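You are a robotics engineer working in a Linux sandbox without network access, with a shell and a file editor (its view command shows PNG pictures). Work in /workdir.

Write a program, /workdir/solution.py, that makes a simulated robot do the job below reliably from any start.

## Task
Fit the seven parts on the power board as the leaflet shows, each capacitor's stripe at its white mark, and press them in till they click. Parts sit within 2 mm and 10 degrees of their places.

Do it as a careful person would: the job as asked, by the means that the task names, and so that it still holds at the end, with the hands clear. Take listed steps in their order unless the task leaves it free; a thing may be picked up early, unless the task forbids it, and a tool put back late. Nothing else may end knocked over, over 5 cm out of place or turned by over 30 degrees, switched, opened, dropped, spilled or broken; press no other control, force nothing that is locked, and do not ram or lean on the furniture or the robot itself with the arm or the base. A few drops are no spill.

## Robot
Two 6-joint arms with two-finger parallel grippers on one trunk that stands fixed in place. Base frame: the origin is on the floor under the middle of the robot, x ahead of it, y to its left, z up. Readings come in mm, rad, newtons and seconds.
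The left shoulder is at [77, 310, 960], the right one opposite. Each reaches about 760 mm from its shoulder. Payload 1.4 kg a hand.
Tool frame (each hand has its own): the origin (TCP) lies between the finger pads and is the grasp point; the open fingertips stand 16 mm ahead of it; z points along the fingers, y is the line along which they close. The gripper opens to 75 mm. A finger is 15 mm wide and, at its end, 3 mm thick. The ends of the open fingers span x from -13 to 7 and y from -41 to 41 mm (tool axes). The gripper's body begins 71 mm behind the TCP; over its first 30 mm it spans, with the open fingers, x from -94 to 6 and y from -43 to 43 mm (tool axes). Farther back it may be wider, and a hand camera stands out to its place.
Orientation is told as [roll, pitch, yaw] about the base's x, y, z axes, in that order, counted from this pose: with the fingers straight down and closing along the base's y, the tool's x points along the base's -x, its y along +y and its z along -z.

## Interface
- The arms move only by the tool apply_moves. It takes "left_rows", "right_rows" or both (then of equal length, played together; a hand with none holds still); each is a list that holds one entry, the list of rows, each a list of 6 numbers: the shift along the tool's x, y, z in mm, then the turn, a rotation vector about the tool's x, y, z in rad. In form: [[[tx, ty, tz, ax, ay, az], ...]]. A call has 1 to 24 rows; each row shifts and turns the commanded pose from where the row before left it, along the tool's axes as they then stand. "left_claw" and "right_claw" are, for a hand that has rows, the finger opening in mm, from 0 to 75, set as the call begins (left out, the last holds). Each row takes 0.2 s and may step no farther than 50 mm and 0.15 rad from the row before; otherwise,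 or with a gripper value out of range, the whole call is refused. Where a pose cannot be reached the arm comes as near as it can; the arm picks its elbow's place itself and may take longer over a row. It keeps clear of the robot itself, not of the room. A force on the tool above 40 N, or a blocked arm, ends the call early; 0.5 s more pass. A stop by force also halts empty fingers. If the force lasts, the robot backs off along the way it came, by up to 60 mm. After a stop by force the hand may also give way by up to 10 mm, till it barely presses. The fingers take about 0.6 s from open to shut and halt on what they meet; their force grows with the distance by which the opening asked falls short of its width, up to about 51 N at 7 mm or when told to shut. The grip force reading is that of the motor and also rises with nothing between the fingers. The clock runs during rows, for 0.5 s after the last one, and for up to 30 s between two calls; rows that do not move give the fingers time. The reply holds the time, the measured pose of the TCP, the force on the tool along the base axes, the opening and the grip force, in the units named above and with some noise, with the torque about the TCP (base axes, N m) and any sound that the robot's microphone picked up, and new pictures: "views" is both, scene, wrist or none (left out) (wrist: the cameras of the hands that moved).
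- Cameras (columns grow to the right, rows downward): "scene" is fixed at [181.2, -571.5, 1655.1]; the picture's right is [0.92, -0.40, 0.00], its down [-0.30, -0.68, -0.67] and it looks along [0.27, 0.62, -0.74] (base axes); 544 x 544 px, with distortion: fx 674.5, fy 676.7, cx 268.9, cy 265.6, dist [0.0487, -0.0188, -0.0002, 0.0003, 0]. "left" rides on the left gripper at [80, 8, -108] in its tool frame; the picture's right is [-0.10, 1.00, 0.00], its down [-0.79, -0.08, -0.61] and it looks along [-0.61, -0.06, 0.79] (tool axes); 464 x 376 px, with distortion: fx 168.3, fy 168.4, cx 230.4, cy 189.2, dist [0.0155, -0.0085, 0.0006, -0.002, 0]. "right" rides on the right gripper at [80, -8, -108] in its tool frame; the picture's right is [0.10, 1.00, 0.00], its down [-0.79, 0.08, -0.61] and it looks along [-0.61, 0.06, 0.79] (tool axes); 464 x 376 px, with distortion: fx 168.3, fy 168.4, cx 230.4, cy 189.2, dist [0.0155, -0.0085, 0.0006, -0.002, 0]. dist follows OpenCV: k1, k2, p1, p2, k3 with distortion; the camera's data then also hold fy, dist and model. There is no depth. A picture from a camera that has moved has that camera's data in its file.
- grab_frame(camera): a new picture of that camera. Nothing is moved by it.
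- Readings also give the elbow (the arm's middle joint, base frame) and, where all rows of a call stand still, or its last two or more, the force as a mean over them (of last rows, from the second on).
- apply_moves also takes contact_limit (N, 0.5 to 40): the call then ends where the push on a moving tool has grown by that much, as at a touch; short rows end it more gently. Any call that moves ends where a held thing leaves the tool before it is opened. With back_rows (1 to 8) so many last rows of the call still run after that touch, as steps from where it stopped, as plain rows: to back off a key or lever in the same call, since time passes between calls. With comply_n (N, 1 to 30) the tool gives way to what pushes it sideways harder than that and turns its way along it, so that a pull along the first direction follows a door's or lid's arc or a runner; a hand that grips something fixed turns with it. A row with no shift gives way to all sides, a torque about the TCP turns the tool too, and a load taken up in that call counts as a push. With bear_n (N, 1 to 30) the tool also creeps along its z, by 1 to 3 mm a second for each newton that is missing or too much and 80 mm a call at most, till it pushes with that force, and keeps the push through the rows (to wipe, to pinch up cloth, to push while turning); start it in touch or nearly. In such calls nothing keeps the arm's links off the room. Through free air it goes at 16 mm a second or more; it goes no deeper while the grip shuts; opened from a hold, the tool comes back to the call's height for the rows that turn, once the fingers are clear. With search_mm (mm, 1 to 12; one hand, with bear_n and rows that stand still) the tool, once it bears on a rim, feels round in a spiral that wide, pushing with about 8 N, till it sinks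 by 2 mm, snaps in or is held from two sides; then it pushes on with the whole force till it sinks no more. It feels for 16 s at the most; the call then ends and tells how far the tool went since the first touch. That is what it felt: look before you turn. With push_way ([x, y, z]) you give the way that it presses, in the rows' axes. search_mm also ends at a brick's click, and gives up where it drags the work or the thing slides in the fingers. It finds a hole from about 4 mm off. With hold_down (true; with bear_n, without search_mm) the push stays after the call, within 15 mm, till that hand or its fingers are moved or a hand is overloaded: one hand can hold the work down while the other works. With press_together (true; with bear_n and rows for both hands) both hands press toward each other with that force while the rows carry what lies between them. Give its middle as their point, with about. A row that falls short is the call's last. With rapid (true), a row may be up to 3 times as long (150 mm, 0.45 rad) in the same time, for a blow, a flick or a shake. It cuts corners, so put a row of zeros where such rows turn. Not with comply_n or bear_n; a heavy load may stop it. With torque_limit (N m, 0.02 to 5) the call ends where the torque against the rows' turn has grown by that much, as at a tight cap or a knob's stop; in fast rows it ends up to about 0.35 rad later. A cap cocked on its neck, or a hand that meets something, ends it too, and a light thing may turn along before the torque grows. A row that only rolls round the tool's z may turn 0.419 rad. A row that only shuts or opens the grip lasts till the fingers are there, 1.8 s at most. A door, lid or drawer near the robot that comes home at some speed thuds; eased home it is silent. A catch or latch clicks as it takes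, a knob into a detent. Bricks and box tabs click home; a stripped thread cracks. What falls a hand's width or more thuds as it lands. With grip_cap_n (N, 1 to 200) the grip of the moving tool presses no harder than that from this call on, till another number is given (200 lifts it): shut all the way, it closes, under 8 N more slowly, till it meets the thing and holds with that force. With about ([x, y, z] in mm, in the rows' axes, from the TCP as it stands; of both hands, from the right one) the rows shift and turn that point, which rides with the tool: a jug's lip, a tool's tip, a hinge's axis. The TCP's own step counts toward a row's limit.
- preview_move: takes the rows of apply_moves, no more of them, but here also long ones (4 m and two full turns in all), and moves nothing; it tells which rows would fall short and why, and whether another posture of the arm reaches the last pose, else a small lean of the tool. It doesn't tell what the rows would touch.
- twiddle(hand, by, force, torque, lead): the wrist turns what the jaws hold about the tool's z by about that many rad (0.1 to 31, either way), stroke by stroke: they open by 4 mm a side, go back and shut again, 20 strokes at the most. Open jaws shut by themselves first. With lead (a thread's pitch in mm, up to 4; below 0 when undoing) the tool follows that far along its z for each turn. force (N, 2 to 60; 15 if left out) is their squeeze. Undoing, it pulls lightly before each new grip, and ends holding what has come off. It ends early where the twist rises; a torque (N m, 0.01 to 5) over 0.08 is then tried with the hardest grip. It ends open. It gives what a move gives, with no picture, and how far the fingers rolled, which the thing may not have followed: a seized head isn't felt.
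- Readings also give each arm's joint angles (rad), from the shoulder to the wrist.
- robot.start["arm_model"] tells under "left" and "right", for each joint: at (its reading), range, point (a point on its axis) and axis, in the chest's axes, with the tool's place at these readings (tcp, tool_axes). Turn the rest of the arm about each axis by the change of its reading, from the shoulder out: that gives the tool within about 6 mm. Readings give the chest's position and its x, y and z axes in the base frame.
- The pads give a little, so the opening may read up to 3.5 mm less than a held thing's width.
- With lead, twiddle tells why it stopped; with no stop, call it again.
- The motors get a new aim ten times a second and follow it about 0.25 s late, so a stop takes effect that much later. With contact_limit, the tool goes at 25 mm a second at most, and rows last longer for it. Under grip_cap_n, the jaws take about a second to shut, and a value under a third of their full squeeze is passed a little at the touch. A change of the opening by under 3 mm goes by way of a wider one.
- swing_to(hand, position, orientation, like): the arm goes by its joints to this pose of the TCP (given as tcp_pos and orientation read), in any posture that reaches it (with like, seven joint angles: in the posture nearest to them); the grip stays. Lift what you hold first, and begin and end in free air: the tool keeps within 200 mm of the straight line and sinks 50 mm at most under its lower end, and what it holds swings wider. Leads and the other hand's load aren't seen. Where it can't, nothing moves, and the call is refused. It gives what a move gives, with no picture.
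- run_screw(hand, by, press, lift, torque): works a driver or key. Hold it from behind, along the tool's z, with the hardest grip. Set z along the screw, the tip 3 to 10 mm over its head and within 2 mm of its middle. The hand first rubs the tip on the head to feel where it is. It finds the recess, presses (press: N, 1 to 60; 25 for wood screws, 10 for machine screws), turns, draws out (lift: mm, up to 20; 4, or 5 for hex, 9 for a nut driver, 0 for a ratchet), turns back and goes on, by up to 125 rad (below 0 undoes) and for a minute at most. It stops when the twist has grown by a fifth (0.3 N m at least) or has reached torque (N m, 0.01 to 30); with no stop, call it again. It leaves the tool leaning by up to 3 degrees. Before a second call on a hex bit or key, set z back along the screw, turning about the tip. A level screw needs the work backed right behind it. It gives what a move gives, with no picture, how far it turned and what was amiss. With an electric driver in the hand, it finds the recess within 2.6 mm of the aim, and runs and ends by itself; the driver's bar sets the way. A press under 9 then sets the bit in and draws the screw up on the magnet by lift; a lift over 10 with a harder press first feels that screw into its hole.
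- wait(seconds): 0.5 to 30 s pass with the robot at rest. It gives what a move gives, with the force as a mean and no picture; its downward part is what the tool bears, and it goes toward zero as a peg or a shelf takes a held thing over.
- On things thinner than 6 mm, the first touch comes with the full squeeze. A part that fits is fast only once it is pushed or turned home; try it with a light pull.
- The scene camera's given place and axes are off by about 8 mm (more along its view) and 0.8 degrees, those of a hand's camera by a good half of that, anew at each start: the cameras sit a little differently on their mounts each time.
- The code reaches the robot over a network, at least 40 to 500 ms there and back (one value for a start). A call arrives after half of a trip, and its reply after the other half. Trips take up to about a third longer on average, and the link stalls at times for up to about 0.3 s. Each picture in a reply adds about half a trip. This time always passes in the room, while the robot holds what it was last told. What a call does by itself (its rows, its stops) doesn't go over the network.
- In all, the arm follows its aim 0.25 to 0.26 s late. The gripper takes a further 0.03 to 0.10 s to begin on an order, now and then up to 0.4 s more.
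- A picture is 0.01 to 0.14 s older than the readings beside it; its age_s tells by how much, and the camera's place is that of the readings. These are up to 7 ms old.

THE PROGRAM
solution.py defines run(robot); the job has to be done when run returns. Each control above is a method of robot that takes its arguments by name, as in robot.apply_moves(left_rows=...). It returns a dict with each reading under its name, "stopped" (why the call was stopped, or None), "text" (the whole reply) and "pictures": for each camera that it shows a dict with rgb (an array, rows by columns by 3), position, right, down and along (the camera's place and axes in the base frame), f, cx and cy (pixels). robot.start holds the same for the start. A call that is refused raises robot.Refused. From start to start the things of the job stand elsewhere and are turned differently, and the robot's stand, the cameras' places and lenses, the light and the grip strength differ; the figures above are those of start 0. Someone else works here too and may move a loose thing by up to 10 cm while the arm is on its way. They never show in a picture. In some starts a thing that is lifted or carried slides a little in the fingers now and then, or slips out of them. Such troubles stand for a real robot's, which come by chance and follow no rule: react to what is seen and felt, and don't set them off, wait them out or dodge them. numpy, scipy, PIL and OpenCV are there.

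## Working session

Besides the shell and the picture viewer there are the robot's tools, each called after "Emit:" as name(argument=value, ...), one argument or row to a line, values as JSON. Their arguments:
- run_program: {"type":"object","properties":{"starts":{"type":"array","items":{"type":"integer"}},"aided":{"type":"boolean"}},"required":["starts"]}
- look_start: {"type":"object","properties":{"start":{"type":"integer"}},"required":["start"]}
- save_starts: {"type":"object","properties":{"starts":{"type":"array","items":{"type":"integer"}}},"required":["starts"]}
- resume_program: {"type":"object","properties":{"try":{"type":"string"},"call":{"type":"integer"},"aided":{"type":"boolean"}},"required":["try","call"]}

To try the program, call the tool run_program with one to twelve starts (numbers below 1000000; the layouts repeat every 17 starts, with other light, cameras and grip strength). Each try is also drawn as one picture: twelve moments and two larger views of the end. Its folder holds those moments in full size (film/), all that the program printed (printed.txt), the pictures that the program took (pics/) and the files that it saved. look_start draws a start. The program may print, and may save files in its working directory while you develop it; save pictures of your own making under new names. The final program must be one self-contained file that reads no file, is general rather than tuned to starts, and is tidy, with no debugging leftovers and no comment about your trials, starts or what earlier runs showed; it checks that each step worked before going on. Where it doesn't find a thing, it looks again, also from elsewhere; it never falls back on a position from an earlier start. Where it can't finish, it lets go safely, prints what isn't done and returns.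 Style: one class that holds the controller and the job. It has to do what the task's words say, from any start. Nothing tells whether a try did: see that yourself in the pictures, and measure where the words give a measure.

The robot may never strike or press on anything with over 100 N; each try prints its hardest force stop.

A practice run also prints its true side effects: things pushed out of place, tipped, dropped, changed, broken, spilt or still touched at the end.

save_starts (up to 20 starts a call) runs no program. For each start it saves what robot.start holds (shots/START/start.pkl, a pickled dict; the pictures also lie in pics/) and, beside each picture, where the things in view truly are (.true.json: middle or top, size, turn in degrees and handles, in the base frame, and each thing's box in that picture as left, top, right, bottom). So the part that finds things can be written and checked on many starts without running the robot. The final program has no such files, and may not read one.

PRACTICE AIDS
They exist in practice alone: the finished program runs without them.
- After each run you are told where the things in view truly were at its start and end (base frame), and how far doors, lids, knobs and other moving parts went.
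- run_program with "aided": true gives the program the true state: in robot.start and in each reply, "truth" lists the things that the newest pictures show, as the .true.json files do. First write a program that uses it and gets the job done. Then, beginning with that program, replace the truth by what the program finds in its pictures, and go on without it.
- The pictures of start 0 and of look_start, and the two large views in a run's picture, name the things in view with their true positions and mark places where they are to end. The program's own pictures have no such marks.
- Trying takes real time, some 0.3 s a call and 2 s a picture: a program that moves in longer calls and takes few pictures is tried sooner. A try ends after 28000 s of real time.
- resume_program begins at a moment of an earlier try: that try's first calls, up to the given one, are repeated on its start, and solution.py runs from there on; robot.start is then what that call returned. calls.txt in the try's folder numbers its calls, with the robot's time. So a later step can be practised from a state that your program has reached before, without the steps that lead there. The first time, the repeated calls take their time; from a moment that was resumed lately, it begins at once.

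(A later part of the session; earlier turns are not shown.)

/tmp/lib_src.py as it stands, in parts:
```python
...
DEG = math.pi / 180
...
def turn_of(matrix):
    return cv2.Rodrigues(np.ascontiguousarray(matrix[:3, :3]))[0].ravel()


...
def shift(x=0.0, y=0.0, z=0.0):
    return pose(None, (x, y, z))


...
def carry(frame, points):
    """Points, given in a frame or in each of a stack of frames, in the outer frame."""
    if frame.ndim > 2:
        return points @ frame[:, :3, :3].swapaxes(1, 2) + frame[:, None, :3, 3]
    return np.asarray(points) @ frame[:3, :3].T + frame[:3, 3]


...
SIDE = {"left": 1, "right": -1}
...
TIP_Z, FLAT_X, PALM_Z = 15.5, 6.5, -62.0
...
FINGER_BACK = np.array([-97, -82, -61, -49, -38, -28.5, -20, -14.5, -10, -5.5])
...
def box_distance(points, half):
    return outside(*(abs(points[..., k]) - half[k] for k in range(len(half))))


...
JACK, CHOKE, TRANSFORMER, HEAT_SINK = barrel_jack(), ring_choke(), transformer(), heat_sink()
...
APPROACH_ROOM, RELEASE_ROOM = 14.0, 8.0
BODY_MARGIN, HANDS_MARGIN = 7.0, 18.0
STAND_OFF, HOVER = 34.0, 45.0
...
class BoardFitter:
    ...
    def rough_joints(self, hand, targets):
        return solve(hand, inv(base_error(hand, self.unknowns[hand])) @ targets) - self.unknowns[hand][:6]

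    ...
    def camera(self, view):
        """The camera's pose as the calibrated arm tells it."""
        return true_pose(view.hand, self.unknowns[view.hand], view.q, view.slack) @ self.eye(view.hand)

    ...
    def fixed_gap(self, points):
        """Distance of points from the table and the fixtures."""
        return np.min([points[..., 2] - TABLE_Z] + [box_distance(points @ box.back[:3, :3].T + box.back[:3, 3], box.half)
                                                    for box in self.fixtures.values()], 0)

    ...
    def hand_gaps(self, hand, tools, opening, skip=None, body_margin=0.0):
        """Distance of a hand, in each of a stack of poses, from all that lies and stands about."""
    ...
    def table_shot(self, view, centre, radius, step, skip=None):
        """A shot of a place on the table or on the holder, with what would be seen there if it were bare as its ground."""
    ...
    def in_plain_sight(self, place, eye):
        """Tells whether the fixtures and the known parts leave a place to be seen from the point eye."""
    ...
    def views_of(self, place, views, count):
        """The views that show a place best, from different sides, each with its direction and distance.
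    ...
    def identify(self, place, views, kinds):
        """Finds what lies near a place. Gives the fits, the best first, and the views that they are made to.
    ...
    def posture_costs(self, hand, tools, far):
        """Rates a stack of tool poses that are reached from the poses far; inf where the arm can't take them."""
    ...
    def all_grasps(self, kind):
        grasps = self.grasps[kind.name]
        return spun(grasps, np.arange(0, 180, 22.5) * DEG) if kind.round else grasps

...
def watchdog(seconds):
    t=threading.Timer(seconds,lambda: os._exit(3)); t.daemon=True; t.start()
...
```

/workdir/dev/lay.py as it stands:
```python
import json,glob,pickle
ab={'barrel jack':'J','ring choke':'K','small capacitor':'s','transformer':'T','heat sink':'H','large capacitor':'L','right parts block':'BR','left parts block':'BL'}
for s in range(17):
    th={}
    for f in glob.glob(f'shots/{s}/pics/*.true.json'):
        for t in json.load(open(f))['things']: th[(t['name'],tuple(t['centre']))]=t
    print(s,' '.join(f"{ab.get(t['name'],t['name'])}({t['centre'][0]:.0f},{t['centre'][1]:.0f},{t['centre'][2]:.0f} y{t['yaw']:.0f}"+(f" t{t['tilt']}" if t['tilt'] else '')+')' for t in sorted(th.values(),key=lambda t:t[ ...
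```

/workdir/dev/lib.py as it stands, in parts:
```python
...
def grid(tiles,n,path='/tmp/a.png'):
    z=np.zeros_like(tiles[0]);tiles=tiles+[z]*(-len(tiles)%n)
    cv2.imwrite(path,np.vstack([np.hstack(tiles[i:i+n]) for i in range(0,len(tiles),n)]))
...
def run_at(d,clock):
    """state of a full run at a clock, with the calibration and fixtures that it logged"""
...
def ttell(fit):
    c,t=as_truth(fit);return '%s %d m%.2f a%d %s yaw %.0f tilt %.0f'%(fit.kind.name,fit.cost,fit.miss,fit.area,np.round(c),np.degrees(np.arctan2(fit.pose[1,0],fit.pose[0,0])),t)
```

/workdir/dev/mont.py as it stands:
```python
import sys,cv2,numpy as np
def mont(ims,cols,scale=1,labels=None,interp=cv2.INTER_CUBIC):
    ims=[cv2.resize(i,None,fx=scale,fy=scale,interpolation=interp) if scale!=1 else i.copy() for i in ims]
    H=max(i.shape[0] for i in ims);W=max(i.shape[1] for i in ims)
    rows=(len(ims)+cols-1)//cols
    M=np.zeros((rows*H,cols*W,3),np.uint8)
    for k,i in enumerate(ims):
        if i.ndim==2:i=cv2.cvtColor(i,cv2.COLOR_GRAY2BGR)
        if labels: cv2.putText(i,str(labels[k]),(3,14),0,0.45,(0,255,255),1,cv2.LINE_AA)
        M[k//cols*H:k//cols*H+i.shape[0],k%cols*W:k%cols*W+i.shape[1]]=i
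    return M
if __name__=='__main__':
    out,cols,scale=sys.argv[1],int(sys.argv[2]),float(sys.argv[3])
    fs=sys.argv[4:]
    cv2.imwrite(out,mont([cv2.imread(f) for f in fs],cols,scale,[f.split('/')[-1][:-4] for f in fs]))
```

```bash
cd /workdir; cat > /tmp/c1.py <<'E'
exec(open('/workdir/dev/lib.py').read())
watchdog(200)
for d,clock in (('1753',709),('1764',1000)):
    d='/workdir/runs/017_start'+d
    for l in open(d+'/out.txt'):
        if 'heat sink' in l and ('NAMED' in l or '!!!' in l or 'PICK' in l) or ' block ' in l or 'leaflet' in l: print(l.strip()[:200])
    print()
E
OMP_NUM_THREADS=1 timeout 250 python3 /tmp/c1.py; cat src/30_parts.py | grep -v '^$' | sed -n 60,160p
```

```text
7 leaflet 1.29 [701.92 -34.85 760.  ] -4.50
81 leaflet 1.64 [699.81 -10.87 760.  ] -1.50
97 block left 1.31 [536.02 214.46 760.  ] -110.00
150 block left 1.33 [544.22 213.61 760.  ] -110.00
164 block right 1.52 [ 417.59 -244.72  760.  ] -72.00
206 block right 1.46 [ 419.5 -244.1  760. ] -72.00
206 NAMED heat sink vs [-8.1  3.5  0.9] yaw -172/-173 tilt 91/90 [0]
720 block left 1.38 [543.54 211.73 760.  ] -110.00
743 block left 1.48 [543.54 211.73 760.  ] -110.00
743 NAMED heat sink vs [-9.7  2.6  1. ] yaw -173/-173 tilt 90/90 [0]
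743 !!! no hand gets at the heat sink
760 block left 1.31 [540.17 210.6  760.  ] -112.00
774 block left 1.32 [540.93 211.46 760.  ] -111.00
774 NAMED heat sink vs [-4.3  1.2  2. ] yaw -174/-173 tilt 89/90 [0]
774 !!! no hand gets at the heat sink
796 block left 1.09 [542.34 214.29 760.  ] -110.00
817 block left 1.20 [542.34 214.29 760.  ] -110.00
817 NAMED heat sink vs [-10.2   4.4  -0.1] yaw -171/-173 tilt 92/90 [0]
817 !!! no hand gets at the heat sink
817 PICK heat sink left 11.21 pass 24.00 30.31 [ 0.11 -0.68 -0.73]
844 !!! it isn't clear how the heat sink lies
856 NAMED heat sink vs [-8.8  3.7  0.9] yaw -175/-175 tilt 89/90 [0]
869 block left 1.49 [532.26 215.83 760.  ] -110.00
888 block left 1.34 [543.54 211.73 760.  ] -110.00
888 NAMED heat sink vs [-10.5   3.9   2.2] yaw -174/-175 tilt 91/90 [0]
888 !!! no hand gets at the heat sink
910 block left 1.07 [532.91 215.77 760.  ] -108.00
925 block left 1.13 [544.25 212.8  760.  ] -109.00
925 NAMED heat sink vs [-10.4   3.9   0.7] yaw -174/-175 tilt 92/90 [0]
925 !!! no hand gets at the heat sink
939 block left 1.36 [533.46 213.27 760.  ] -110.00
962 block left 1.21 [534.15 214.16 760.  ] -109.00
962 NAMED heat sink vs [-8.2  4.1  0.8] yaw -174/-175 tilt 92/90 [0]
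962 !!! no hand gets at the heat sink
982 block left 1.29 [540.92 212.46 760.  ] -112.00
999 block left 1.38 [542.34 214.29 760.  ] -110.00
1103 NAMED heat sink vs [-9.7  2.4  0.8] yaw -174/-175 tilt 90/90 [0]
1103 !!! no hand gets at the heat sink
1124 block left 1.40 [533.46 213.27 760.  ] -110.00
1146 block left 1.29 [534.15 214.16 760.  ] -109.00
1146 NAMED heat sink vs [-8.4  4.3  1.1] yaw -174/-175 tilt 90/90 [0]
1146 !!! no hand gets at the heat sink

6 leaflet 1.72 [624. 150. 760.] 0.00
82 leaflet 1.60 [612. 156. 760.] 0.00
99 block left 1.24 [396.8  291.33 760.  ] -76.00
142 block left 1.27 [396.31 293.27 760.  ] -76.00
159 block right 1.28 [ 577.08 -174.56  760.  ] -117.00
202 block right 1.44 [ 582.64 -176.25  760.  ] -119.00
202 NAMED heat sink vs [-1.  -0.8  0.9] yaw -114/-113 tilt 90/90 [0, 73]
544 block right 1.61 [ 582.05 -177.62  760.  ] -118.00
572 block right 1.57 [ 583.42 -178.97  760.  ] -119.00
979 block left 1.62 [394.37 292.79 760.  ] -76.00
987 block left 1.66 [394.37 292.79 760.  ] -76.00
1086 NAMED heat sink vs [-1.8  0.5  0.7] yaw -113/-113 tilt 90/90 [0, 148]
1086 !!! no hand gets at the heat sink
1103 block left 1.30 [394.86 290.85 760.  ] -76.00
1123 block left 1.47 [394.37 292.79 760.  ] -76.00
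1142 NAMED heat sink vs [-2.5 -0.7  0.7] yaw -112/-113 tilt 89/90 [0, 121]
1142 !!! no hand gets at the heat sink
1158 block left 1.65 [396.31 293.27 760.  ] -76.00
1172 block left 1.67 [394.37 292.79 760.  ] -76.00
1190 NAMED heat sink vs [-1.6  1.4  0.3] yaw -114/-113 tilt 91/90 [0, 95]
1190 !!! no hand gets at the heat sink
1203 block left 1.55 [394.86 290.85 760.  ] -76.00
1218 block left 1.49 [394.86 290.85 760.  ] -76.00
1218 NAMED heat sink vs [-2.1 -0.1  1.2] yaw -113/-113 tilt 90/90 [0, 118]
1218 !!! no hand gets at the heat sink
1235 block left 1.62 [396.31 293.27 760.  ] -76.00
1252 block left 1.56 [396.31 293.27 760.  ] -76.00
1280 NAMED heat sink vs [-2.   0.1  1.3] yaw -113/-113 tilt 90/90 [0, 137]
1280 !!! no hand gets at the heat sink
1298 block left 1.53 [396.31 293.27 760.  ] -76.00
1312 block left 1.59 [395.06 292.21 760.  ] -75.00
1312 NAMED heat sink vs [-2.1  0.3  0.8] yaw -114/-113 tilt 90/90 [0, 125]
1312 !!! no hand gets at the heat sink

                  materials=np.array([list(MATERIALS).index(material) for material in materials]),
                  colours=np.array([colour for colour, _, _ in shades]),
                  spreads=np.array([(light, hue, hue * 0.6) for _, light, hue in shades]))
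def capacitor(name, material, radius, height, pitch):
    can = rod(material, 2, (0, 0, height / 2), radius, height, stripe=31.5 * DEG)
    return make_kind(name, [can, rod("metal", 2, (0, 0, height - 0.4), 0.7 * radius, 1.0)],
                     [(0, -pitch / 2), (0, pitch / 2)], [can], [pinch(0, (-radius, radius), ((-2, 2), (0, height)))],
                     flips(can.middle, (0, 180, 0), *((0, 0, spin) for spin in range(60, 360, 60))))
def barrel_jack():
    body, nose = slab("black", (-11, 7), (-6.4, 6.4), (0, 11)), rod("metal", 0, (9, 0, 5.9), 4.5, 4)
    solids = [body, nose, rod("black", 0, (10.6, 0, 5.9), 2.75, 1.0), slab("metal", (-8.5, -6.2), (-6.6, 6.6), (3.1, 11.2)),
              slab("metal", (-0.5, 3.5), (-1, 1), (10, 11.1))]
    pins = [(-7.4, 0), (2.6, 0), (-2.4, -4.5)]
    return make_kind("barrel jack", solids, pins, [body, nose],
                     [pinch(0, (-11, 11), ((-3, 3), (2, 10))), pinch(1, (-6.5, 6.5), ((-11, 7), (0, 11))),
                      pinch(2, (-PIN_LENGTH, 11), *(((x - 1.5, x + 1.4), (y - 1.5, y + 1.4)) for x, y in pins), force=12)],
                     flips((0, 0, 5.7), (90, 0, 0), (180, 0, 0), (270, 0, 0), (0, 0, 180)))
def ring_choke():
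    base = slab("black", (-11, 11), (-7, 7), (0, 3))
    solids = [base]
    for angle in np.arange(14) * 360 / 14:
        wound = abs(math.sin(angle * DEG)) > 0.3
        x, z = 7.1 * math.sin(angle * DEG), 13.6 + 7.1 * math.cos(angle * DEG)
        solids.append(rod("copper" if wound else "green", 1, (x, 0, z), 3.1, 8 if wound else 5.8))
    return make_kind("ring choke", solids, [(-7.5, 0), (7.5, 0)], [base, rod("copper", 1, (0, 0, 13.6), 10.4, 10)],
                     [pinch(0, (-10.7, 10.7), ((-5, 5), (11.3, 15.3)), ((-7, 7), (0, 3))),
                      pinch(1, (-5, 5), ((-7, 7), (6, 21)))], flips((0, 0, 12), (0, 180, 0)), half_turn=True)
def transformer():
    base, core = slab("black", (-13, 13), (-13, 13), (0, 3.9)), slab("black", (-14.9, 14.9), (-5.9, 5.9), (3.9, 25.1))
    winding = slab("yellow", (-9.6, 9.6), (-11.2, 11.2), (5.5, 21.2))
    solids = [base, core, winding, slab("yellow", (-15.1, 15.1), (-4.3, 4.3), (5.8, 25.3)),
              rod("red", 2, (0, -8.2, 21.3), 2.3, 0.8)]
    return make_kind("transformer", solids, [(-4, 10), (4, 10), (-9, -10), (9, -10)], [base, core, winding],
                     [pinch(0, (-15, 15), ((-6, 6), (4, 25))), pinch(1, (-11.5, 11.5), ((-9, 9), (6, 21)))],
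                     flips((0, 0, 12), (0, 0, 180)))
def heat_sink():
    chip = slab("black", (-5.1, 5.1), (-7.3, -2.6), (0, 13.5))
    solids = [slab("metal", (-12, 12), (-2.6, 0.5), (0, 27.3)), chip, slab("metal", (-5.1, 5.1), (-3.6, -2.6), (13.5, 20.4)),
              rod("black", 1, (0, -4.7, 17.1), 2.55, 2)]
    solids += [slab("metal", (x - 0.7, x + 0.7), (0.5, 7.4), (0, 27.3)) for x in np.linspace(-11.3, 11.3, 6)]
    return make_kind("heat sink", solids, [(-9, -1.2), (9, -1.2), (0, -5.7)],
                     [slab("metal", (-12, 12), (-2.6, 7.4), (0, 27.3)), chip],
                     [pinch(0, (-12, 12), ((-2.7, 7.3), (0, 27))), pinch(1, (-7.5, 7.5), ((-5, 5), (0, 13)))],
                     flips((0, 2.4, 13.5), (180, 0, 0), (0, 180, 0), (0, 0, 180)))
JACK, CHOKE, TRANSFORMER, HEAT_SINK = barrel_jack(), ring_choke(), transformer(), heat_sink()
SMALL_CAP = capacitor("small capacitor", "blue", 6.5, 21.2, 5)
LARGE_CAP = capacitor("large capacitor", "black", 11, 31.5, 10)
# The leaflet's steps: what goes where on the board.
LEAFLET = [(JACK, (52.4, -28)), (CHOKE, (-43, -26)), (SMALL_CAP, (44, 29)), (SMALL_CAP, (44, 2)),
           (TRANSFORMER, (0, 20)), (HEAT_SINK, (3, -26.3)), (LARGE_CAP, (-44, 20))]
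def part_distance(kind, points):
    """Distance of points, given in the part's frame, from its body."""
    nearest = np.inf
    for body in kind.bodies:
        local, half = points - body.middle, body.half
        if body.axis is not None:
            across = [k for k in range(3) if k != body.axis]
            local = np.stack([norm(local[..., across], axis=-1), local[..., body.axis]], -1)
            half = half[[across[0], body.axis]]
        nearest = np.minimum(nearest, box_distance(local, half))
    return nearest
def grown(kind, margin):
    """A part's bodies with a margin all round."""
    return [Record(axis=body.axis, middle=body.middle, half=body.half + margin, stripe=0) for body in kind.bodies]
def fixture(frame, half):
    return Record(pose=frame, back=inv(frame), half=np.array(half, float))
```

```bash
cd /workdir; python3 dev/lay.py | cut -c1-260 | head -40; ls runs/017_start1753 runs/017_start1753/film
```

```text
0 J(505,-135,779 y-86) H(528,220,768 y-111 t108) L(452,-138,790 y-176) BL(446,256,768 y-70) BR(432,-140,768 y-86) K(361,237,782 y45 t95) s(361,-101,773 y-94 t180) s(402,-142,785 y4) T(446,256,786 y-70)
1 J(504,-186,779 y-68) H(517,168,788 y-78) L(454,-205,790 y-158) BL(459,156,768 y-78) BR(436,-213,768 y-68) K(425,163,782 y-66 t95) s(366,-240,785 y-68) s(391,-148,767 y-1 t90) T(459,156,786 y-78)
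2 J(510,-281,767 y-157 t90) H(633,166,783 y-173 t90) L(445,-239,790 y-162) BL(554,210,768 y-110) BR(426,-245,768 y-72) K(523,292,766 y35 t95) s(355,-268,785 y-72) s(398,-254,785 y18) T(554,210,786 y-110)
3 J(548,-123,779 y-70) H(436,271,788 y-79) L(498,-141,790 y-160) BL(377,259,768 y-79) BR(479,-148,768 y-70) K(289,302,766 y76 t95) s(409,-174,785 y-70) s(451,-158,785 y20) T(377,259,786 y-79)
4 J(606,-194,784 y-172) H(389,191,788 y-115) L(560,-201,790 y-162) BL(335,216,768 y-115) BR(541,-208,768 y-72) K(280,240,782 y-24 t95) s(470,-231,785 y-72) s(513,-217,785 y18) T(335,216,786 y-115)
5 J(475,-124,783 y107 t35) H(310,208,768 y85 t108) L(423,-136,790 y-177) BL(448,240,768 y-69) BR(404,-137,768 y-87) K(517,281,782 y-50 t95) s(332,-116,783 y80 t90) s(368,-147,783 y39 t90) T(448,240,786 y-69)
6 J(525,-209,779 y-95) H(563,241,768 y-13 t108) L(494,-151,778 y-91 t180) BL(440,290,768 y-107) BR(452,-202,768 y-95) K(387,306,786 y-107) s(320,-187,766 y-81 t90) s(422,-199,785 y-5) T(440,290,786 y-107)
7 J(467,-93,768 y10 t180) H(373,231,788 y-100) L(440,-138,790 y-170) BL(314,241,768 y-100) BR(420,-142,768 y-80) K(264,241,782 y153 t95) s(346,-154,785 y-80) s(391,-159,782 y-125 t90) T(314,241,786 y-100)
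8 J(465,-184,779 y-67) H(501,143,783 y-117 t90) L(416,-204,790 y-157) BL(441,153,768 y-90) BR(398,-211,768 y-67) K(386,153,786 y-90) s(341,-245,782 y113 t90) s(370,-223,785 y23) T(441,153,786 y-90)
9 J(496,-263,783 y-138 t90) H(569,230,788 y-75) L(446,-219,790 y154) BL(511,214,768 y-75) BR(428,-210,768 y-116) K(458,200,786 y-75) s(360,-177,785 y-116) s(401,-197,785 y-26) T(511,214,786 y-75)
10 J(451,-185,779 y-65) H(421,254,783 y-177 t90) L(454,-258,771 y97 t90) BL(394,241,768 y-60) BR(385,-216,768 y-65) K(347,213,786 y-60) s(317,-248,785 y-65) s(358,-229,785 y25) T(394,240,786 y-61)
11 J(642,-187,783 y24 t90) H(480,289,788 y-63) L(590,-179,790 y176) BL(427,262,768 y-63) K(354,227,782 y-171 t95) s(496,-172,785 y-94) s(541,-175,785 y-4) T(427,262,786 y-63)
12 J(424,-266,779 y-62) H(387,94,783 y75 t90) L(370,-294,787 y-45 t90) BL(322,92,768 y-82) BR(359,-300,768 y-62) K(270,83,782 y-11 t95) s(278,-334,782 y-9 t90) s(317,-314,783 y-73 t90) T(322,92,786 y-82)
13 J(651,-208,779 y-118) H(501,376,769 y-113 t90) L(570,-215,779 y68 t122) BL(397,293,768 y-75) K(344,281,782 y24 t95) s(520,-138,785 y-118) s(560,-160,785 y-28) T(397,293,786 y-75)
14 J(605,-231,779 y-110) H(368,157,768 y76 t108) L(557,-224,787 y-1 t90) BL(324,237,768 y-106) BR(536,-207,768 y-110) K(248,264,782 y-1 t95) s(454,-161,782 y-48 t90) s(541,-152,766 y-60 t90) T(324,237,786 y-106)
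15 J(614,-239,768 y-159 t180) H(486,361,783 y9 t90) L(548,-209,790 y-159) BL(421,291,768 y-58) K(375,261,786 y-58) s(460,-243,785 y-69) s(523,-225,782 y-154 t90) T(421,291,786 y-58)
16 J(494,-244,779 y-76) H(621,211,788 y-84) L(443,-256,790 y-166) BL(562,205,768 y-84) BR(423,-261,768 y-76) K(507,200,786 y-84) s(351,-279,785 y-76) s(394,-268,785 y14) T(562,205,786 y-84)
runs/017_start1753:
calls.txt
film
film.png
keep.pkl
out.txt
pics
printed.txt
solution.py
tape.pkl

runs/017_start1753/film:
00_0s.png
01_47s.png
02_78s.png
03_126s.png
04_190s.png
05_269s.png
06_388s.png
07_489s.png
08_678s.png
09_939s.png
10_1050s.png
11_1222s.png
```

```bash
cd /workdir; cat > /tmp/c1.py <<'E'
exec(open('/workdir/dev/lib.py').read())
watchdog(400)
def frame_from_truth(kind,c,yaw,rest):
    pass
for d,clock,t0 in (('1753',743,709),('1764',1086,970)):
    d='/workdir/runs/017_start'+d
    f=run_at(d,clock)
    views=[v for v in f.V if v.clock and v.clock>t0]
    tr=[t for v in views for t in (v.truth or []) if t['name']=='heat sink'][-1];print(tr)
    part=[p for p in f.parts if p.kind is HEAT_SINK][0]
    fits,vs=f.identify(np.array(tr['centre'],float)+(-4,2,0),views,[HEAT_SINK])
    print(ttell(fits[0]));part.pose=fits[0].pose;print(part.pose)
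    pickle.dump(part.pose,open('/tmp/hs_%s.pkl'%d[-4:],'wb'))
    for hand in SIDE:
        frame=part.pose;grasps=f.all_grasps(HEAT_SINK);up=frame[2,:3]
        upward=up@grasps['tool'][:,:3,:3]
        some=(upward[:,2]<-.5)&(abs(upward[:,1])<.65)
        g=grasps;tools=frame@g['tool'];lean=np.arccos(np.clip(-tools[:,2,2],-1,1))
        pc=f.posture_costs(hand,tools,tools@shift(z=-STAND_OFF));pc0=f.posture_costs(hand,tools,tools)
        tips=carry(tools,np.array([(FLAT_X,0,TIP_Z),(FINGER_BACK[-1],0,TIP_Z)]));tg=f.fixed_gap(tips).min(1)>-.3
        gaps=np.full(len(g),-9.)
        ok=(pc0<np.inf)&(lean<80*DEG)
        for w in np.unique(g['width']):
            s=np.flatnonzero(ok&(g['width']==w))
            if len(s): gaps[s]=f.hand_gaps(hand,tools[s],round(w+APPROACH_ROOM),part,BODY_MARGIN)
        print(hand,len(g),'some',some.sum(),'posture',(pc<np.inf).sum(),(pc0<np.inf).sum(),'both',(some&(pc<np.inf)).sum(),'tips',(some&(pc<np.inf)&tg).sum(),'gap',(some&(pc<np.inf)&tg&(gaps>-.3)).sum())
        good=np.flatnonzero((pc0<np.inf)&(gaps>-5))
        seen=set()
        for k in good[np.argsort(-gaps[good])]:
            key=tuple(np.round(tools[k,:3,:3],1).ravel())
            if key in seen: continue
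            seen.add(key)
            print('  lean %.0f w %.0f area %.0f gap %.1f pc %.1f pc0 %.1f'%(lean[k]/DEG,g['width'][k],g['area'][k],gaps[k],pc[k],pc0[k]),tools[k,:3,2],'y',tools[k,:3,1],f.rough_joints(hand,tools[k]))
            if len(seen)>10: break
E
OMP_NUM_THREADS=1 timeout 450 python3 /tmp/c1.py
```

```text
{'name': 'heat sink', 'centre': [633.0, 166.0, 783.0], 'size': [24.0, 15.0, 32.0], 'yaw': -173.0, 'tilt': 90, 'foot_top_z': [776.0, 791.0]}
heat sink -3198 m0.13 a3222 [623. 168. 784.] yaw -172 tilt 90
[[ -0.99  -0.     0.13 621.22]
 [ -0.13  -0.    -0.99 179.19]
 [  0.    -1.    -0.   784.45]
 [  0.     0.     0.     1.  ]]
left 21460 some 4196 posture 968 1513 both 94 tips 19 gap 0
right 21460 some 4196 posture 1097 1097 both 0 tips 0 gap 0
{'name': 'heat sink', 'centre': [501.0, 376.0, 769.0], 'size': [24.0, 15.0, 32.0], 'yaw': -113.0, 'tilt': 90, 'foot_top_z': [756.0, 782.0]}
heat sink -3135 m0.06 a4982 [499. 377. 770.] yaw -113 tilt 90
[[ -0.34   0.21  -0.92 509.39]
 [ -0.78   0.49   0.4  372.08]
 [  0.53   0.85  -0.   769.78]
 [  0.     0.     0.     1.  ]]
left 21460 some 3664 posture 2050 2236 both 616 tips 403 gap 0
right 21460 some 3664 posture 0 0 both 0 tips 0 gap 0
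```

View /workdir/runs/017_start1764/film/11_1329s.png

```text
The path /workdir/runs/017_start1764/film/11_1329s.png does not exist. Please provide a valid path.
```

```bash
cd /workdir; cat src/30_parts.py | grep -v '^$' | sed -n 1,60p; grep -n "=====\|!!\|NAMED\|PICK\|PLAN\|block\|spot" runs/017_start1758/out.txt | cut -c1-330 | head -70
```

```text
# ---------------------------------------------------------------- the parts
# Each material's usual colour, and how much its brightness and its hue vary from face to face.
MATERIALS = dict(black=((0.16, 0.16, 0.18), 0.10, 0.02), blue=((0.16, 0.25, 0.55), 0.12, 0.08),
                 white=((0.75, 0.75, 0.75), 0.18, 0.03), metal=((0.46, 0.46, 0.49), 0.24, 0.06),
                 yellow=((0.68, 0.56, 0.10), 0.16, 0.12), red=((0.6, 0.15, 0.1), 0.12, 0.08),
                 copper=((0.42, 0.22, 0.08), 0.13, 0.07), green=((0.18, 0.36, 0.17), 0.12, 0.07),
                 pink=((0.68, 0.48, 0.55), 0.2, 0.08))
OPPONENT = np.array([[1 / 3, 1 / 3, 1 / 3], [0.5, 0, -0.5], [-0.25, 0.5, -0.25]], np.float32)
PIN_LENGTH = 5.0
FACES, STRIPE = 16, 14
def slab(material, x, y, z):
    low, high = np.array([x, y, z], float).T
    return Record(material=material, axis=None, middle=(low + high) / 2, half=(high - low) / 2)
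def rod(material, axis, middle, radius, length, stripe=0.0):
    half = np.full(3, float(radius))
    half[axis] = length / 2
    return Record(material=material, axis=axis, middle=np.array(middle, float), half=half, stripe=stripe)
def pinch(axis, faces, *patches, force=200):
    """Two faces across an axis, and the ranges along the other two axes where fingers find a hold on them."""
    spots = np.array([spot for patch in patches
                      for spot in itertools.product(*(np.arange(low + 0.5, high) for low, high in patch))])
    return Record(way=np.eye(3)[axis], width=faces[1] - faces[0], force=force,
                  spots=np.insert(spots, axis, np.mean(faces), 1))
def resting_ways(points, middle):
    """The directions in a part that can point up while it lies on a level face."""
    faces = ConvexHull(points - middle).equations
    feet = -faces[:, :3] * faces[:, 3:]
    steady = (feet @ faces[:, :3].T + faces[:, 3]).max(1) < 0.15
    ways = [UP]
    for face in sorted(faces[steady], key=lambda face: -face[3]):
        if all(angle_between(-face[:3], way) > 25 * DEG for way in ways):
            ways.append(-face[:3])
    return np.array(ways)
def flips(centre, *turns):
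    """Turns of a part about a point in it, each given as degrees about its x, y and z."""
    return [pose(None, centre) @ pose(rot_x(x * DEG) @ rot_y(y * DEG) @ rot_z(z * DEG)) @ inv(pose(None, centre))
            for x, y, z in turns]
def make_kind(name, solids, pins, bodies, pinches, twins, half_turn=False):
    """A part in its own frame: the origin is the middle of its seat and the axes are the board's.
    solids are what is seen of it, bodies the simpler shapes that bound it, pinches where it can be gripped,
    twins the turns after which it looks much the same."""
    solids = solids + [rod("metal", 2, (x, y, -2.2), 0.55, 4.4) for x, y in pins]
    tips = np.array([(x, y, -PIN_LENGTH) for x, y in pins])
    points = [tips]
    for body in bodies:
        surface = box_points(body.half, 5.5)
        if body.axis is not None:
            across = [k for k in range(3) if k != body.axis]
            surface[:, across] /= np.maximum(norm(surface[:, across], axis=1) / body.half[across[0]], 1)[:, None]
        points.append(surface + body.middle)
    points = np.vstack(points)
    low, high = points[len(tips):].min(0), points[len(tips):].max(0)
    middle = (low + high) / 2
    materials = ["white" if face >= STRIPE else solid.material for solid in solids for face in range(FACES)]
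    shades = [MATERIALS[material] for material in materials]
    return Record(name=name, solids=solids, tips=tips, bodies=bodies, points=points, half_turn=half_turn,
                  pinches=pinches, twins=twins,
                  middle=middle, half=(high - low) / 2, height=high[2], radius=norm(points - middle, axis=1).max(),
                  round=len(bodies) == 1 and bodies[0].axis is not None, rests=resting_ways(points, middle),
                  materials=np.array([list(MATERIALS).index(material) for material in materials]),
21:100 block left 1.38 [317.99 240.71 760.  ] -100.00
22:125 block left 1.44 [317.99 240.71 760.  ] -100.00
23:141 block right 1.57 [ 424.25 -142.74  760.  ] -80.00
24:171 block right 1.50 [ 424.25 -142.74  760.  ] -80.00
25:171 spot [318. 240. 784.] [('transformer', -16243, np.float64(0.18), 9481), ('transformer', -16059, np.float64(0.19), 9483), ('ring choke', -6407, np.float64(0.79), 6083)]
26:171 NAMED transformer vs [5.2 0.5 0.8] yaw -100/-100 tilt 0/0 [0, 183]
28:171 spot [268. 240. 784.] [('ring choke', -6193, np.float64(0.22), 5493), ('ring choke', -4739, np.float64(0.38), 5308), ('ring choke', -4044, np.float64(0.43), 5108), ('ring choke', -4025, np.float64(0.39), 5545)]
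29:171 NAMED ring choke vs [4.8 0.3 0.8] yaw -28/153 tilt 96/95 [0]
30:171 spot [380. 232. 784.] [('heat sink', -4381, np.float64(0.14), 5099), ('heat sink', -3473, np.float64(0.27), 5002), ('heat sink', -3403, np.float64(0.28), 5074), ('heat sink', -3346, np.float64(0.27), 4995)]
31:171 NAMED heat sink vs [5.2 0.3 0.4] yaw -99/-100 tilt 0/0 [0]
32:171 spot [ 444. -138.  784.] [('large capacitor', -9312, np.float64(0.09), 7163), ('large capacitor', -8773, np.float64(0.12), 7216), ('large capacitor', -8240, np.float64(0.13), 7199)]
33:171 NAMED large capacitor vs [ 5.4 -0.2 -0.1] yaw -170/-170 tilt 0/0 [0]
34:171 spot [ 398. -162.  784.] [('small capacitor', -3265, np.float64(0.14), 3276), ('small capacitor', -3140, np.float64(0.15), 3299), ('small capacitor', -3130, np.float64(0.17), 3287)]
35:171 NAMED small capacitor vs [ 6.  -0.5  1.4] yaw -125/-125 tilt 90/90 [0, 125, 135]
36:171 spot [ 352. -154.  784.] [('small capacitor', -3750, np.float64(0.13), 3559), ('small capacitor', -3413, np.float64(0.19), 3547), ('small capacitor', -3304, np.float64(0.21), 3566), ('small capacitor', -3015, np.float64(0.24), 3575)]
37:171 NAMED small capacitor vs [ 6.1 -0.9  0.6] yaw -81/-80 tilt 1/0 [0]
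38:171 spot [396. 192. 772.] []
39:171 spot [ 258. -456.  772.] []
40:171 spot [ 278. -446.  772.] []
41:171 spot [ 248. -436.  772.] []
42:171 spot [470. -90. 772.] []
43:171 spot [ 280. -468.  772.] []
44:239 spot [404. 260. 772.] []
45:239 spot [304. 208. 772.] []
46:239 spot [470. -90. 772.] []
47:343 spot [218. 226. 784.] []
48:343 spot [470. -90. 772.] []
49:343 spot [304. 208. 772.] []
50:343 spot [240. 224. 784.] []
51:343 ===== barrel jack 128.43
52:373 block left 1.12 [321.77 246.59 760.  ] -103.00
53:394 block left 1.16 [319.37 245.09 760.  ] -103.00
54:408 block right 1.69 [ 426.22 -142.39  760.  ] -80.00
55:461 block right 1.63 [ 426.22 -142.39  760.  ] -80.00
56:461 spot [ 446. -138.  784.] [('large capacitor', -9511, np.float64(0.1), 6875), ('large capacitor', -8708, np.float64(0.14), 6916), ('large capacitor', -8255, np.float64(0.14), 6917), ('large capacitor', -7981, np.float64(0.22), 6868)]
57:461 NAMED large capacitor vs [ 5.9 -0.6 -0. ] yaw -171/-170 tilt 0/0 [0]
59:461 spot [286. 302. 772.] [('heat sink', -3069, np.float64(0.62), 3737), ('heat sink', -2549, np.float64(0.9), 3641), ('heat sink', -2283, np.float64(0.59), 3002), ('heat sink', -1951, np.float64(0.66), 2908), ('heat sink', -1911, np.float64(0.69), 2845)]
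60:461 spot [ 396. -158.  784.] [('small capacitor', -2933, np.float64(0.17), 2981), ('small capacitor', -2823, np.float64(0.17), 2994), ('small capacitor', -2796, np.float64(0.17), 3009), ('small capacitor', -2786, np.float64(0.2), 2988)]
61:461 NAMED small capacitor vs [ 5.5 -0.2  1.1] yaw -124/-125 tilt 90/90 [0, 109, 137, 146]
62:461 spot [376. 232. 784.] [('heat sink', -3886, np.float64(0.15), 5159), ('heat sink', -2560, np.float64(0.31), 5065), ('heat sink', -2377, np.float64(0.37), 5146), ('barrel jack', -1938, np.float64(0.35), 2999), ('barrel jack', -1922, np.float64(0.37), 3038)]
63:461 NAMED heat sink vs [ 4.9  1.1 -0.1] yaw -100/-100 tilt 1/0 [0]
64:461 spot [264. 304. 772.] [('small capacitor', -1063, np.float64(0.76), 1584), ('small capacitor', -1032, np.float64(0.89), 1601), ('small capacitor', -692, np.float64(0.58), 1379), ('small capacitor', -673, np.float64(0.59), 1409), ('barrel jack', -659, np.float64(1.04), 1495)]
65:461 spot [272. 222. 772.] [('barrel jack', -5, np.float64(0.65), 214), ('barrel jack', -3, np.float64(0.69), 231), ('barrel jack', -1, np.float64(0.68), 220)]
66:461 spot [274. 324. 772.] [('small capacitor', -887, np.float64(0.71), 1361), ('small capacitor', -860, np.float64(0.86), 1358), ('small capacitor', -561, np.float64(0.51), 1235), ('small capacitor', -558, np.float64(0.51), 1246), ('barrel jack', -483, np.float64(1.06), 1274)]
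67:461 spot [ 352. -154.  784.] [('small capacitor', -3322, np.float64(0.12), 3694), ('small capacitor', -3033, np.float64(0.15), 3702), ('small capacitor', -2884, np.float64(0.19), 3710)]
68:461 NAMED small capacitor vs [ 5.7 -0.7  0.5] yaw -82/-80 tilt 0/0 [0]
69:461 spot [420. 196. 772.] []
70:461 spot [374. 270. 772.] []
71:461 spot [256. 238. 784.] []
72:461 spot [ 324. -186.  772.] []
74:461 spot [286. 302. 772.] [('ring choke', -2187, np.float64(0.64), 2399), ('ring choke', -1686, np.float64(0.81), 2147), ('ring choke', -1579, np.float64(0.78), 2022), ('ring choke', -1423, np.float64(0.84), 2059)]
75:461 spot [264. 304. 772.] [('barrel jack', -1183, np.float64(1.22), 1782), ('barrel jack', -1167, np.float64(1.19), 1722), ('barrel jack', -682, np.float64(1.05), 1524)]
76:461 spot [274. 324. 772.] [('barrel jack', -852, np.float64(1.26), 1404), ('barrel jack', -836, np.float64(1.2), 1363), ('barrel jack', -483, np.float64(1.04), 1295)]
77:511 !! drive ["left hand out of reach, approached as far as the arm can: row 2 (row 2: the arm would meet the robot's body; short by 7.0 mm and 0.035 rad)"]
78:512 !!! the left arm has no clear way
79:546 spot [320. 240. 784.] [('transformer', -15704, np.float64(0.13), 8910), ('transformer', -15622, np.float64(0.13), 8904), ('ring choke', -7291, np.float64(0.53), 5790)]
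80:546 NAMED transformer vs [5.4 0.5 0.9] yaw -100/-100 tilt 0/0 [0, 82]
82:546 spot [270. 240. 784.] [('ring choke', -5016, np.float64(0.21), 4387), ('barrel jack', -3583, np.float64(0.52), 3584), ('barrel jack', -3496, np.float64(0.53), 3636), ('ring choke', -3491, np.float64(0.41), 4425)]
83:546 NAMED ring choke vs [ 5.6 -0.1  1.1] yaw -28/153 tilt 96/95 [0]
84:546 spot [ 354. -396.  772.] []
85:546 spot [746. 442. 772.] []
86:546 spot [418. 198. 772.] []
87:546 spot [454. -98. 772.] []
88:546 spot [ 400. -460.  772.] []
89:546 spot [ 494. -162.  784.] []
90:546 spot [ 516. -160.  784.] []
91:691 spot [454. -98. 772.] []
92:691 spot [474. -88. 772.] []
93:737 spot [435.78  50.21 799.  ] []
94:751 spot [458. -78. 772.] []
```

```bash
cd /workdir; cat > /tmp/c2.py <<'E'
exec(open('/workdir/dev/lib.py').read())
watchdog(300)
d='/workdir/runs/017_start1758'
f=run_at(d,343)
views=[v for v in f.V if v.clock and v.clock>85]
place=np.array([470,-90,772.])
print(f.board[:3,3],turn_of(f.board)/DEG,[ (k,np.round(box_distance(carry(b.back,place),b.half),1)) for k,b in f.fixtures.items()])
opts=f.views_of(place,views,12)
T=[]
for v,way,dist in opts:
    cam=f.camera(v);print(v.clock,v.hand,way,round(dist),round(norm(cam[:3,3]-place)),f.in_plain_sight(place,cam[:3,3]))
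    s=f.table_shot(v,place,38,.4);raw=cv2.resize((255*np.clip(s.rgb,0,1)[...,::-1]**.7).astype(np.uint8),(220,220),interpolation=cv2.INTER_CUBIC)
    u=cv2.resize(s.usable.astype(np.uint8),(220,220))>0;b=raw.copy();b[~u]=b[~u]//2+np.uint8([0,0,90]);cv2.putText(b,'%d'%v.clock,(2,12),0,.45,(0,255,255));T+=[b]
grid(T,4)
E
OMP_NUM_THREADS=1 timeout 350 python3 /tmp/c2.py; grep -v '^$' src/40_fit.py | sed -n '/^def lying_guesses/,/^def with_rivals/p' | head -90
```

```text
[435.78  50.21 791.  ] [  0.     0.   -89.88] [('conveyor', np.float64(295.0)), ('upright', np.float64(332.4)), ('trays', np.float64(550.8)), ('holder', np.float64(56.3)), ('tabs', np.float64(38.8)), ('leaflet', np.float64(93.1)), ('left block', np.float64(291.7)), ('right block', np.float64(16.0))]
170.6 right [ 0.39 -0.65  0.65] 145 145 True
159.2 right [-0.81  0.06  0.59] 153 151 True
147.3 right [-0.54 -0.73  0.41] 232 218 True
155.7 right [-0.91 -0.09  0.4 ] 240 219 True
247.9 left [-0.78  0.55  0.31] 323 323 True
296.1 right [-0.88  0.3   0.37] 273 273 True
141.0 right [ 0.18 -0.71  0.68] 280 280 True
134.0 right [-0.71 -0.42  0.56] 360 280 True
319.9 right [-0.45 -0.82  0.34] 327 295 True
268.7 left [0.1  0.94 0.33] 766 307 False
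136.9 right [-0.51 -0.67  0.53] 367 296 True
302.4 right [-0.63 -0.72  0.29] 475 354 True
def lying_guesses(kind, shots, centre, reach, floors, thorough):
    """The likeliest ways in which a part of this kind lies near centre, with its lowest point at one of the floors.
    A thorough list is longer, and holds the best guess for each face that the part can rest on."""
    ways = list(kind.rests)
    if kind.round:
        ways = [UP, -UP] + [rot_z(spin * DEG) @ (1, 0, 0) for spin in range(0, 360, 60)]
    turns = np.array([rot_z(yaw * DEG) @ turn_between(way, UP) for way in ways for yaw in range(0, 360, 20)])
    steps = np.arange(-reach, reach + 0.1, SCAN_STEP)
    level = np.array([(x, y, 0) for x in steps for y in steps if math.hypot(x, y) <= reach])
    heights = ((kind.middle - kind.points) @ turns[:, 2].T).max(0)[:, None] + floors
    offsets = (level + (heights - centre[2])[..., None, None] * UP).reshape(len(turns), -1, 3)
    scores = scan(kind, turns, shots, centre, offsets)
    guesses = [Record(kind=kind, cost=-row.max(), pose=pose(rotation, centre + moves[row.argmax()] - rotation @ kind.middle))
               for rotation, moves, row in zip(turns, offsets, scores)]
    if thorough:
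        return distinct(distinct(guesses, 10) + [distinct(guesses[k:k + 18], 1)[0] for k in range(0, len(turns), 18)], 20)
    return distinct([guess for guess in guesses if -guess.cost > max(0.6 * scores.max(), 5)], 5)
```

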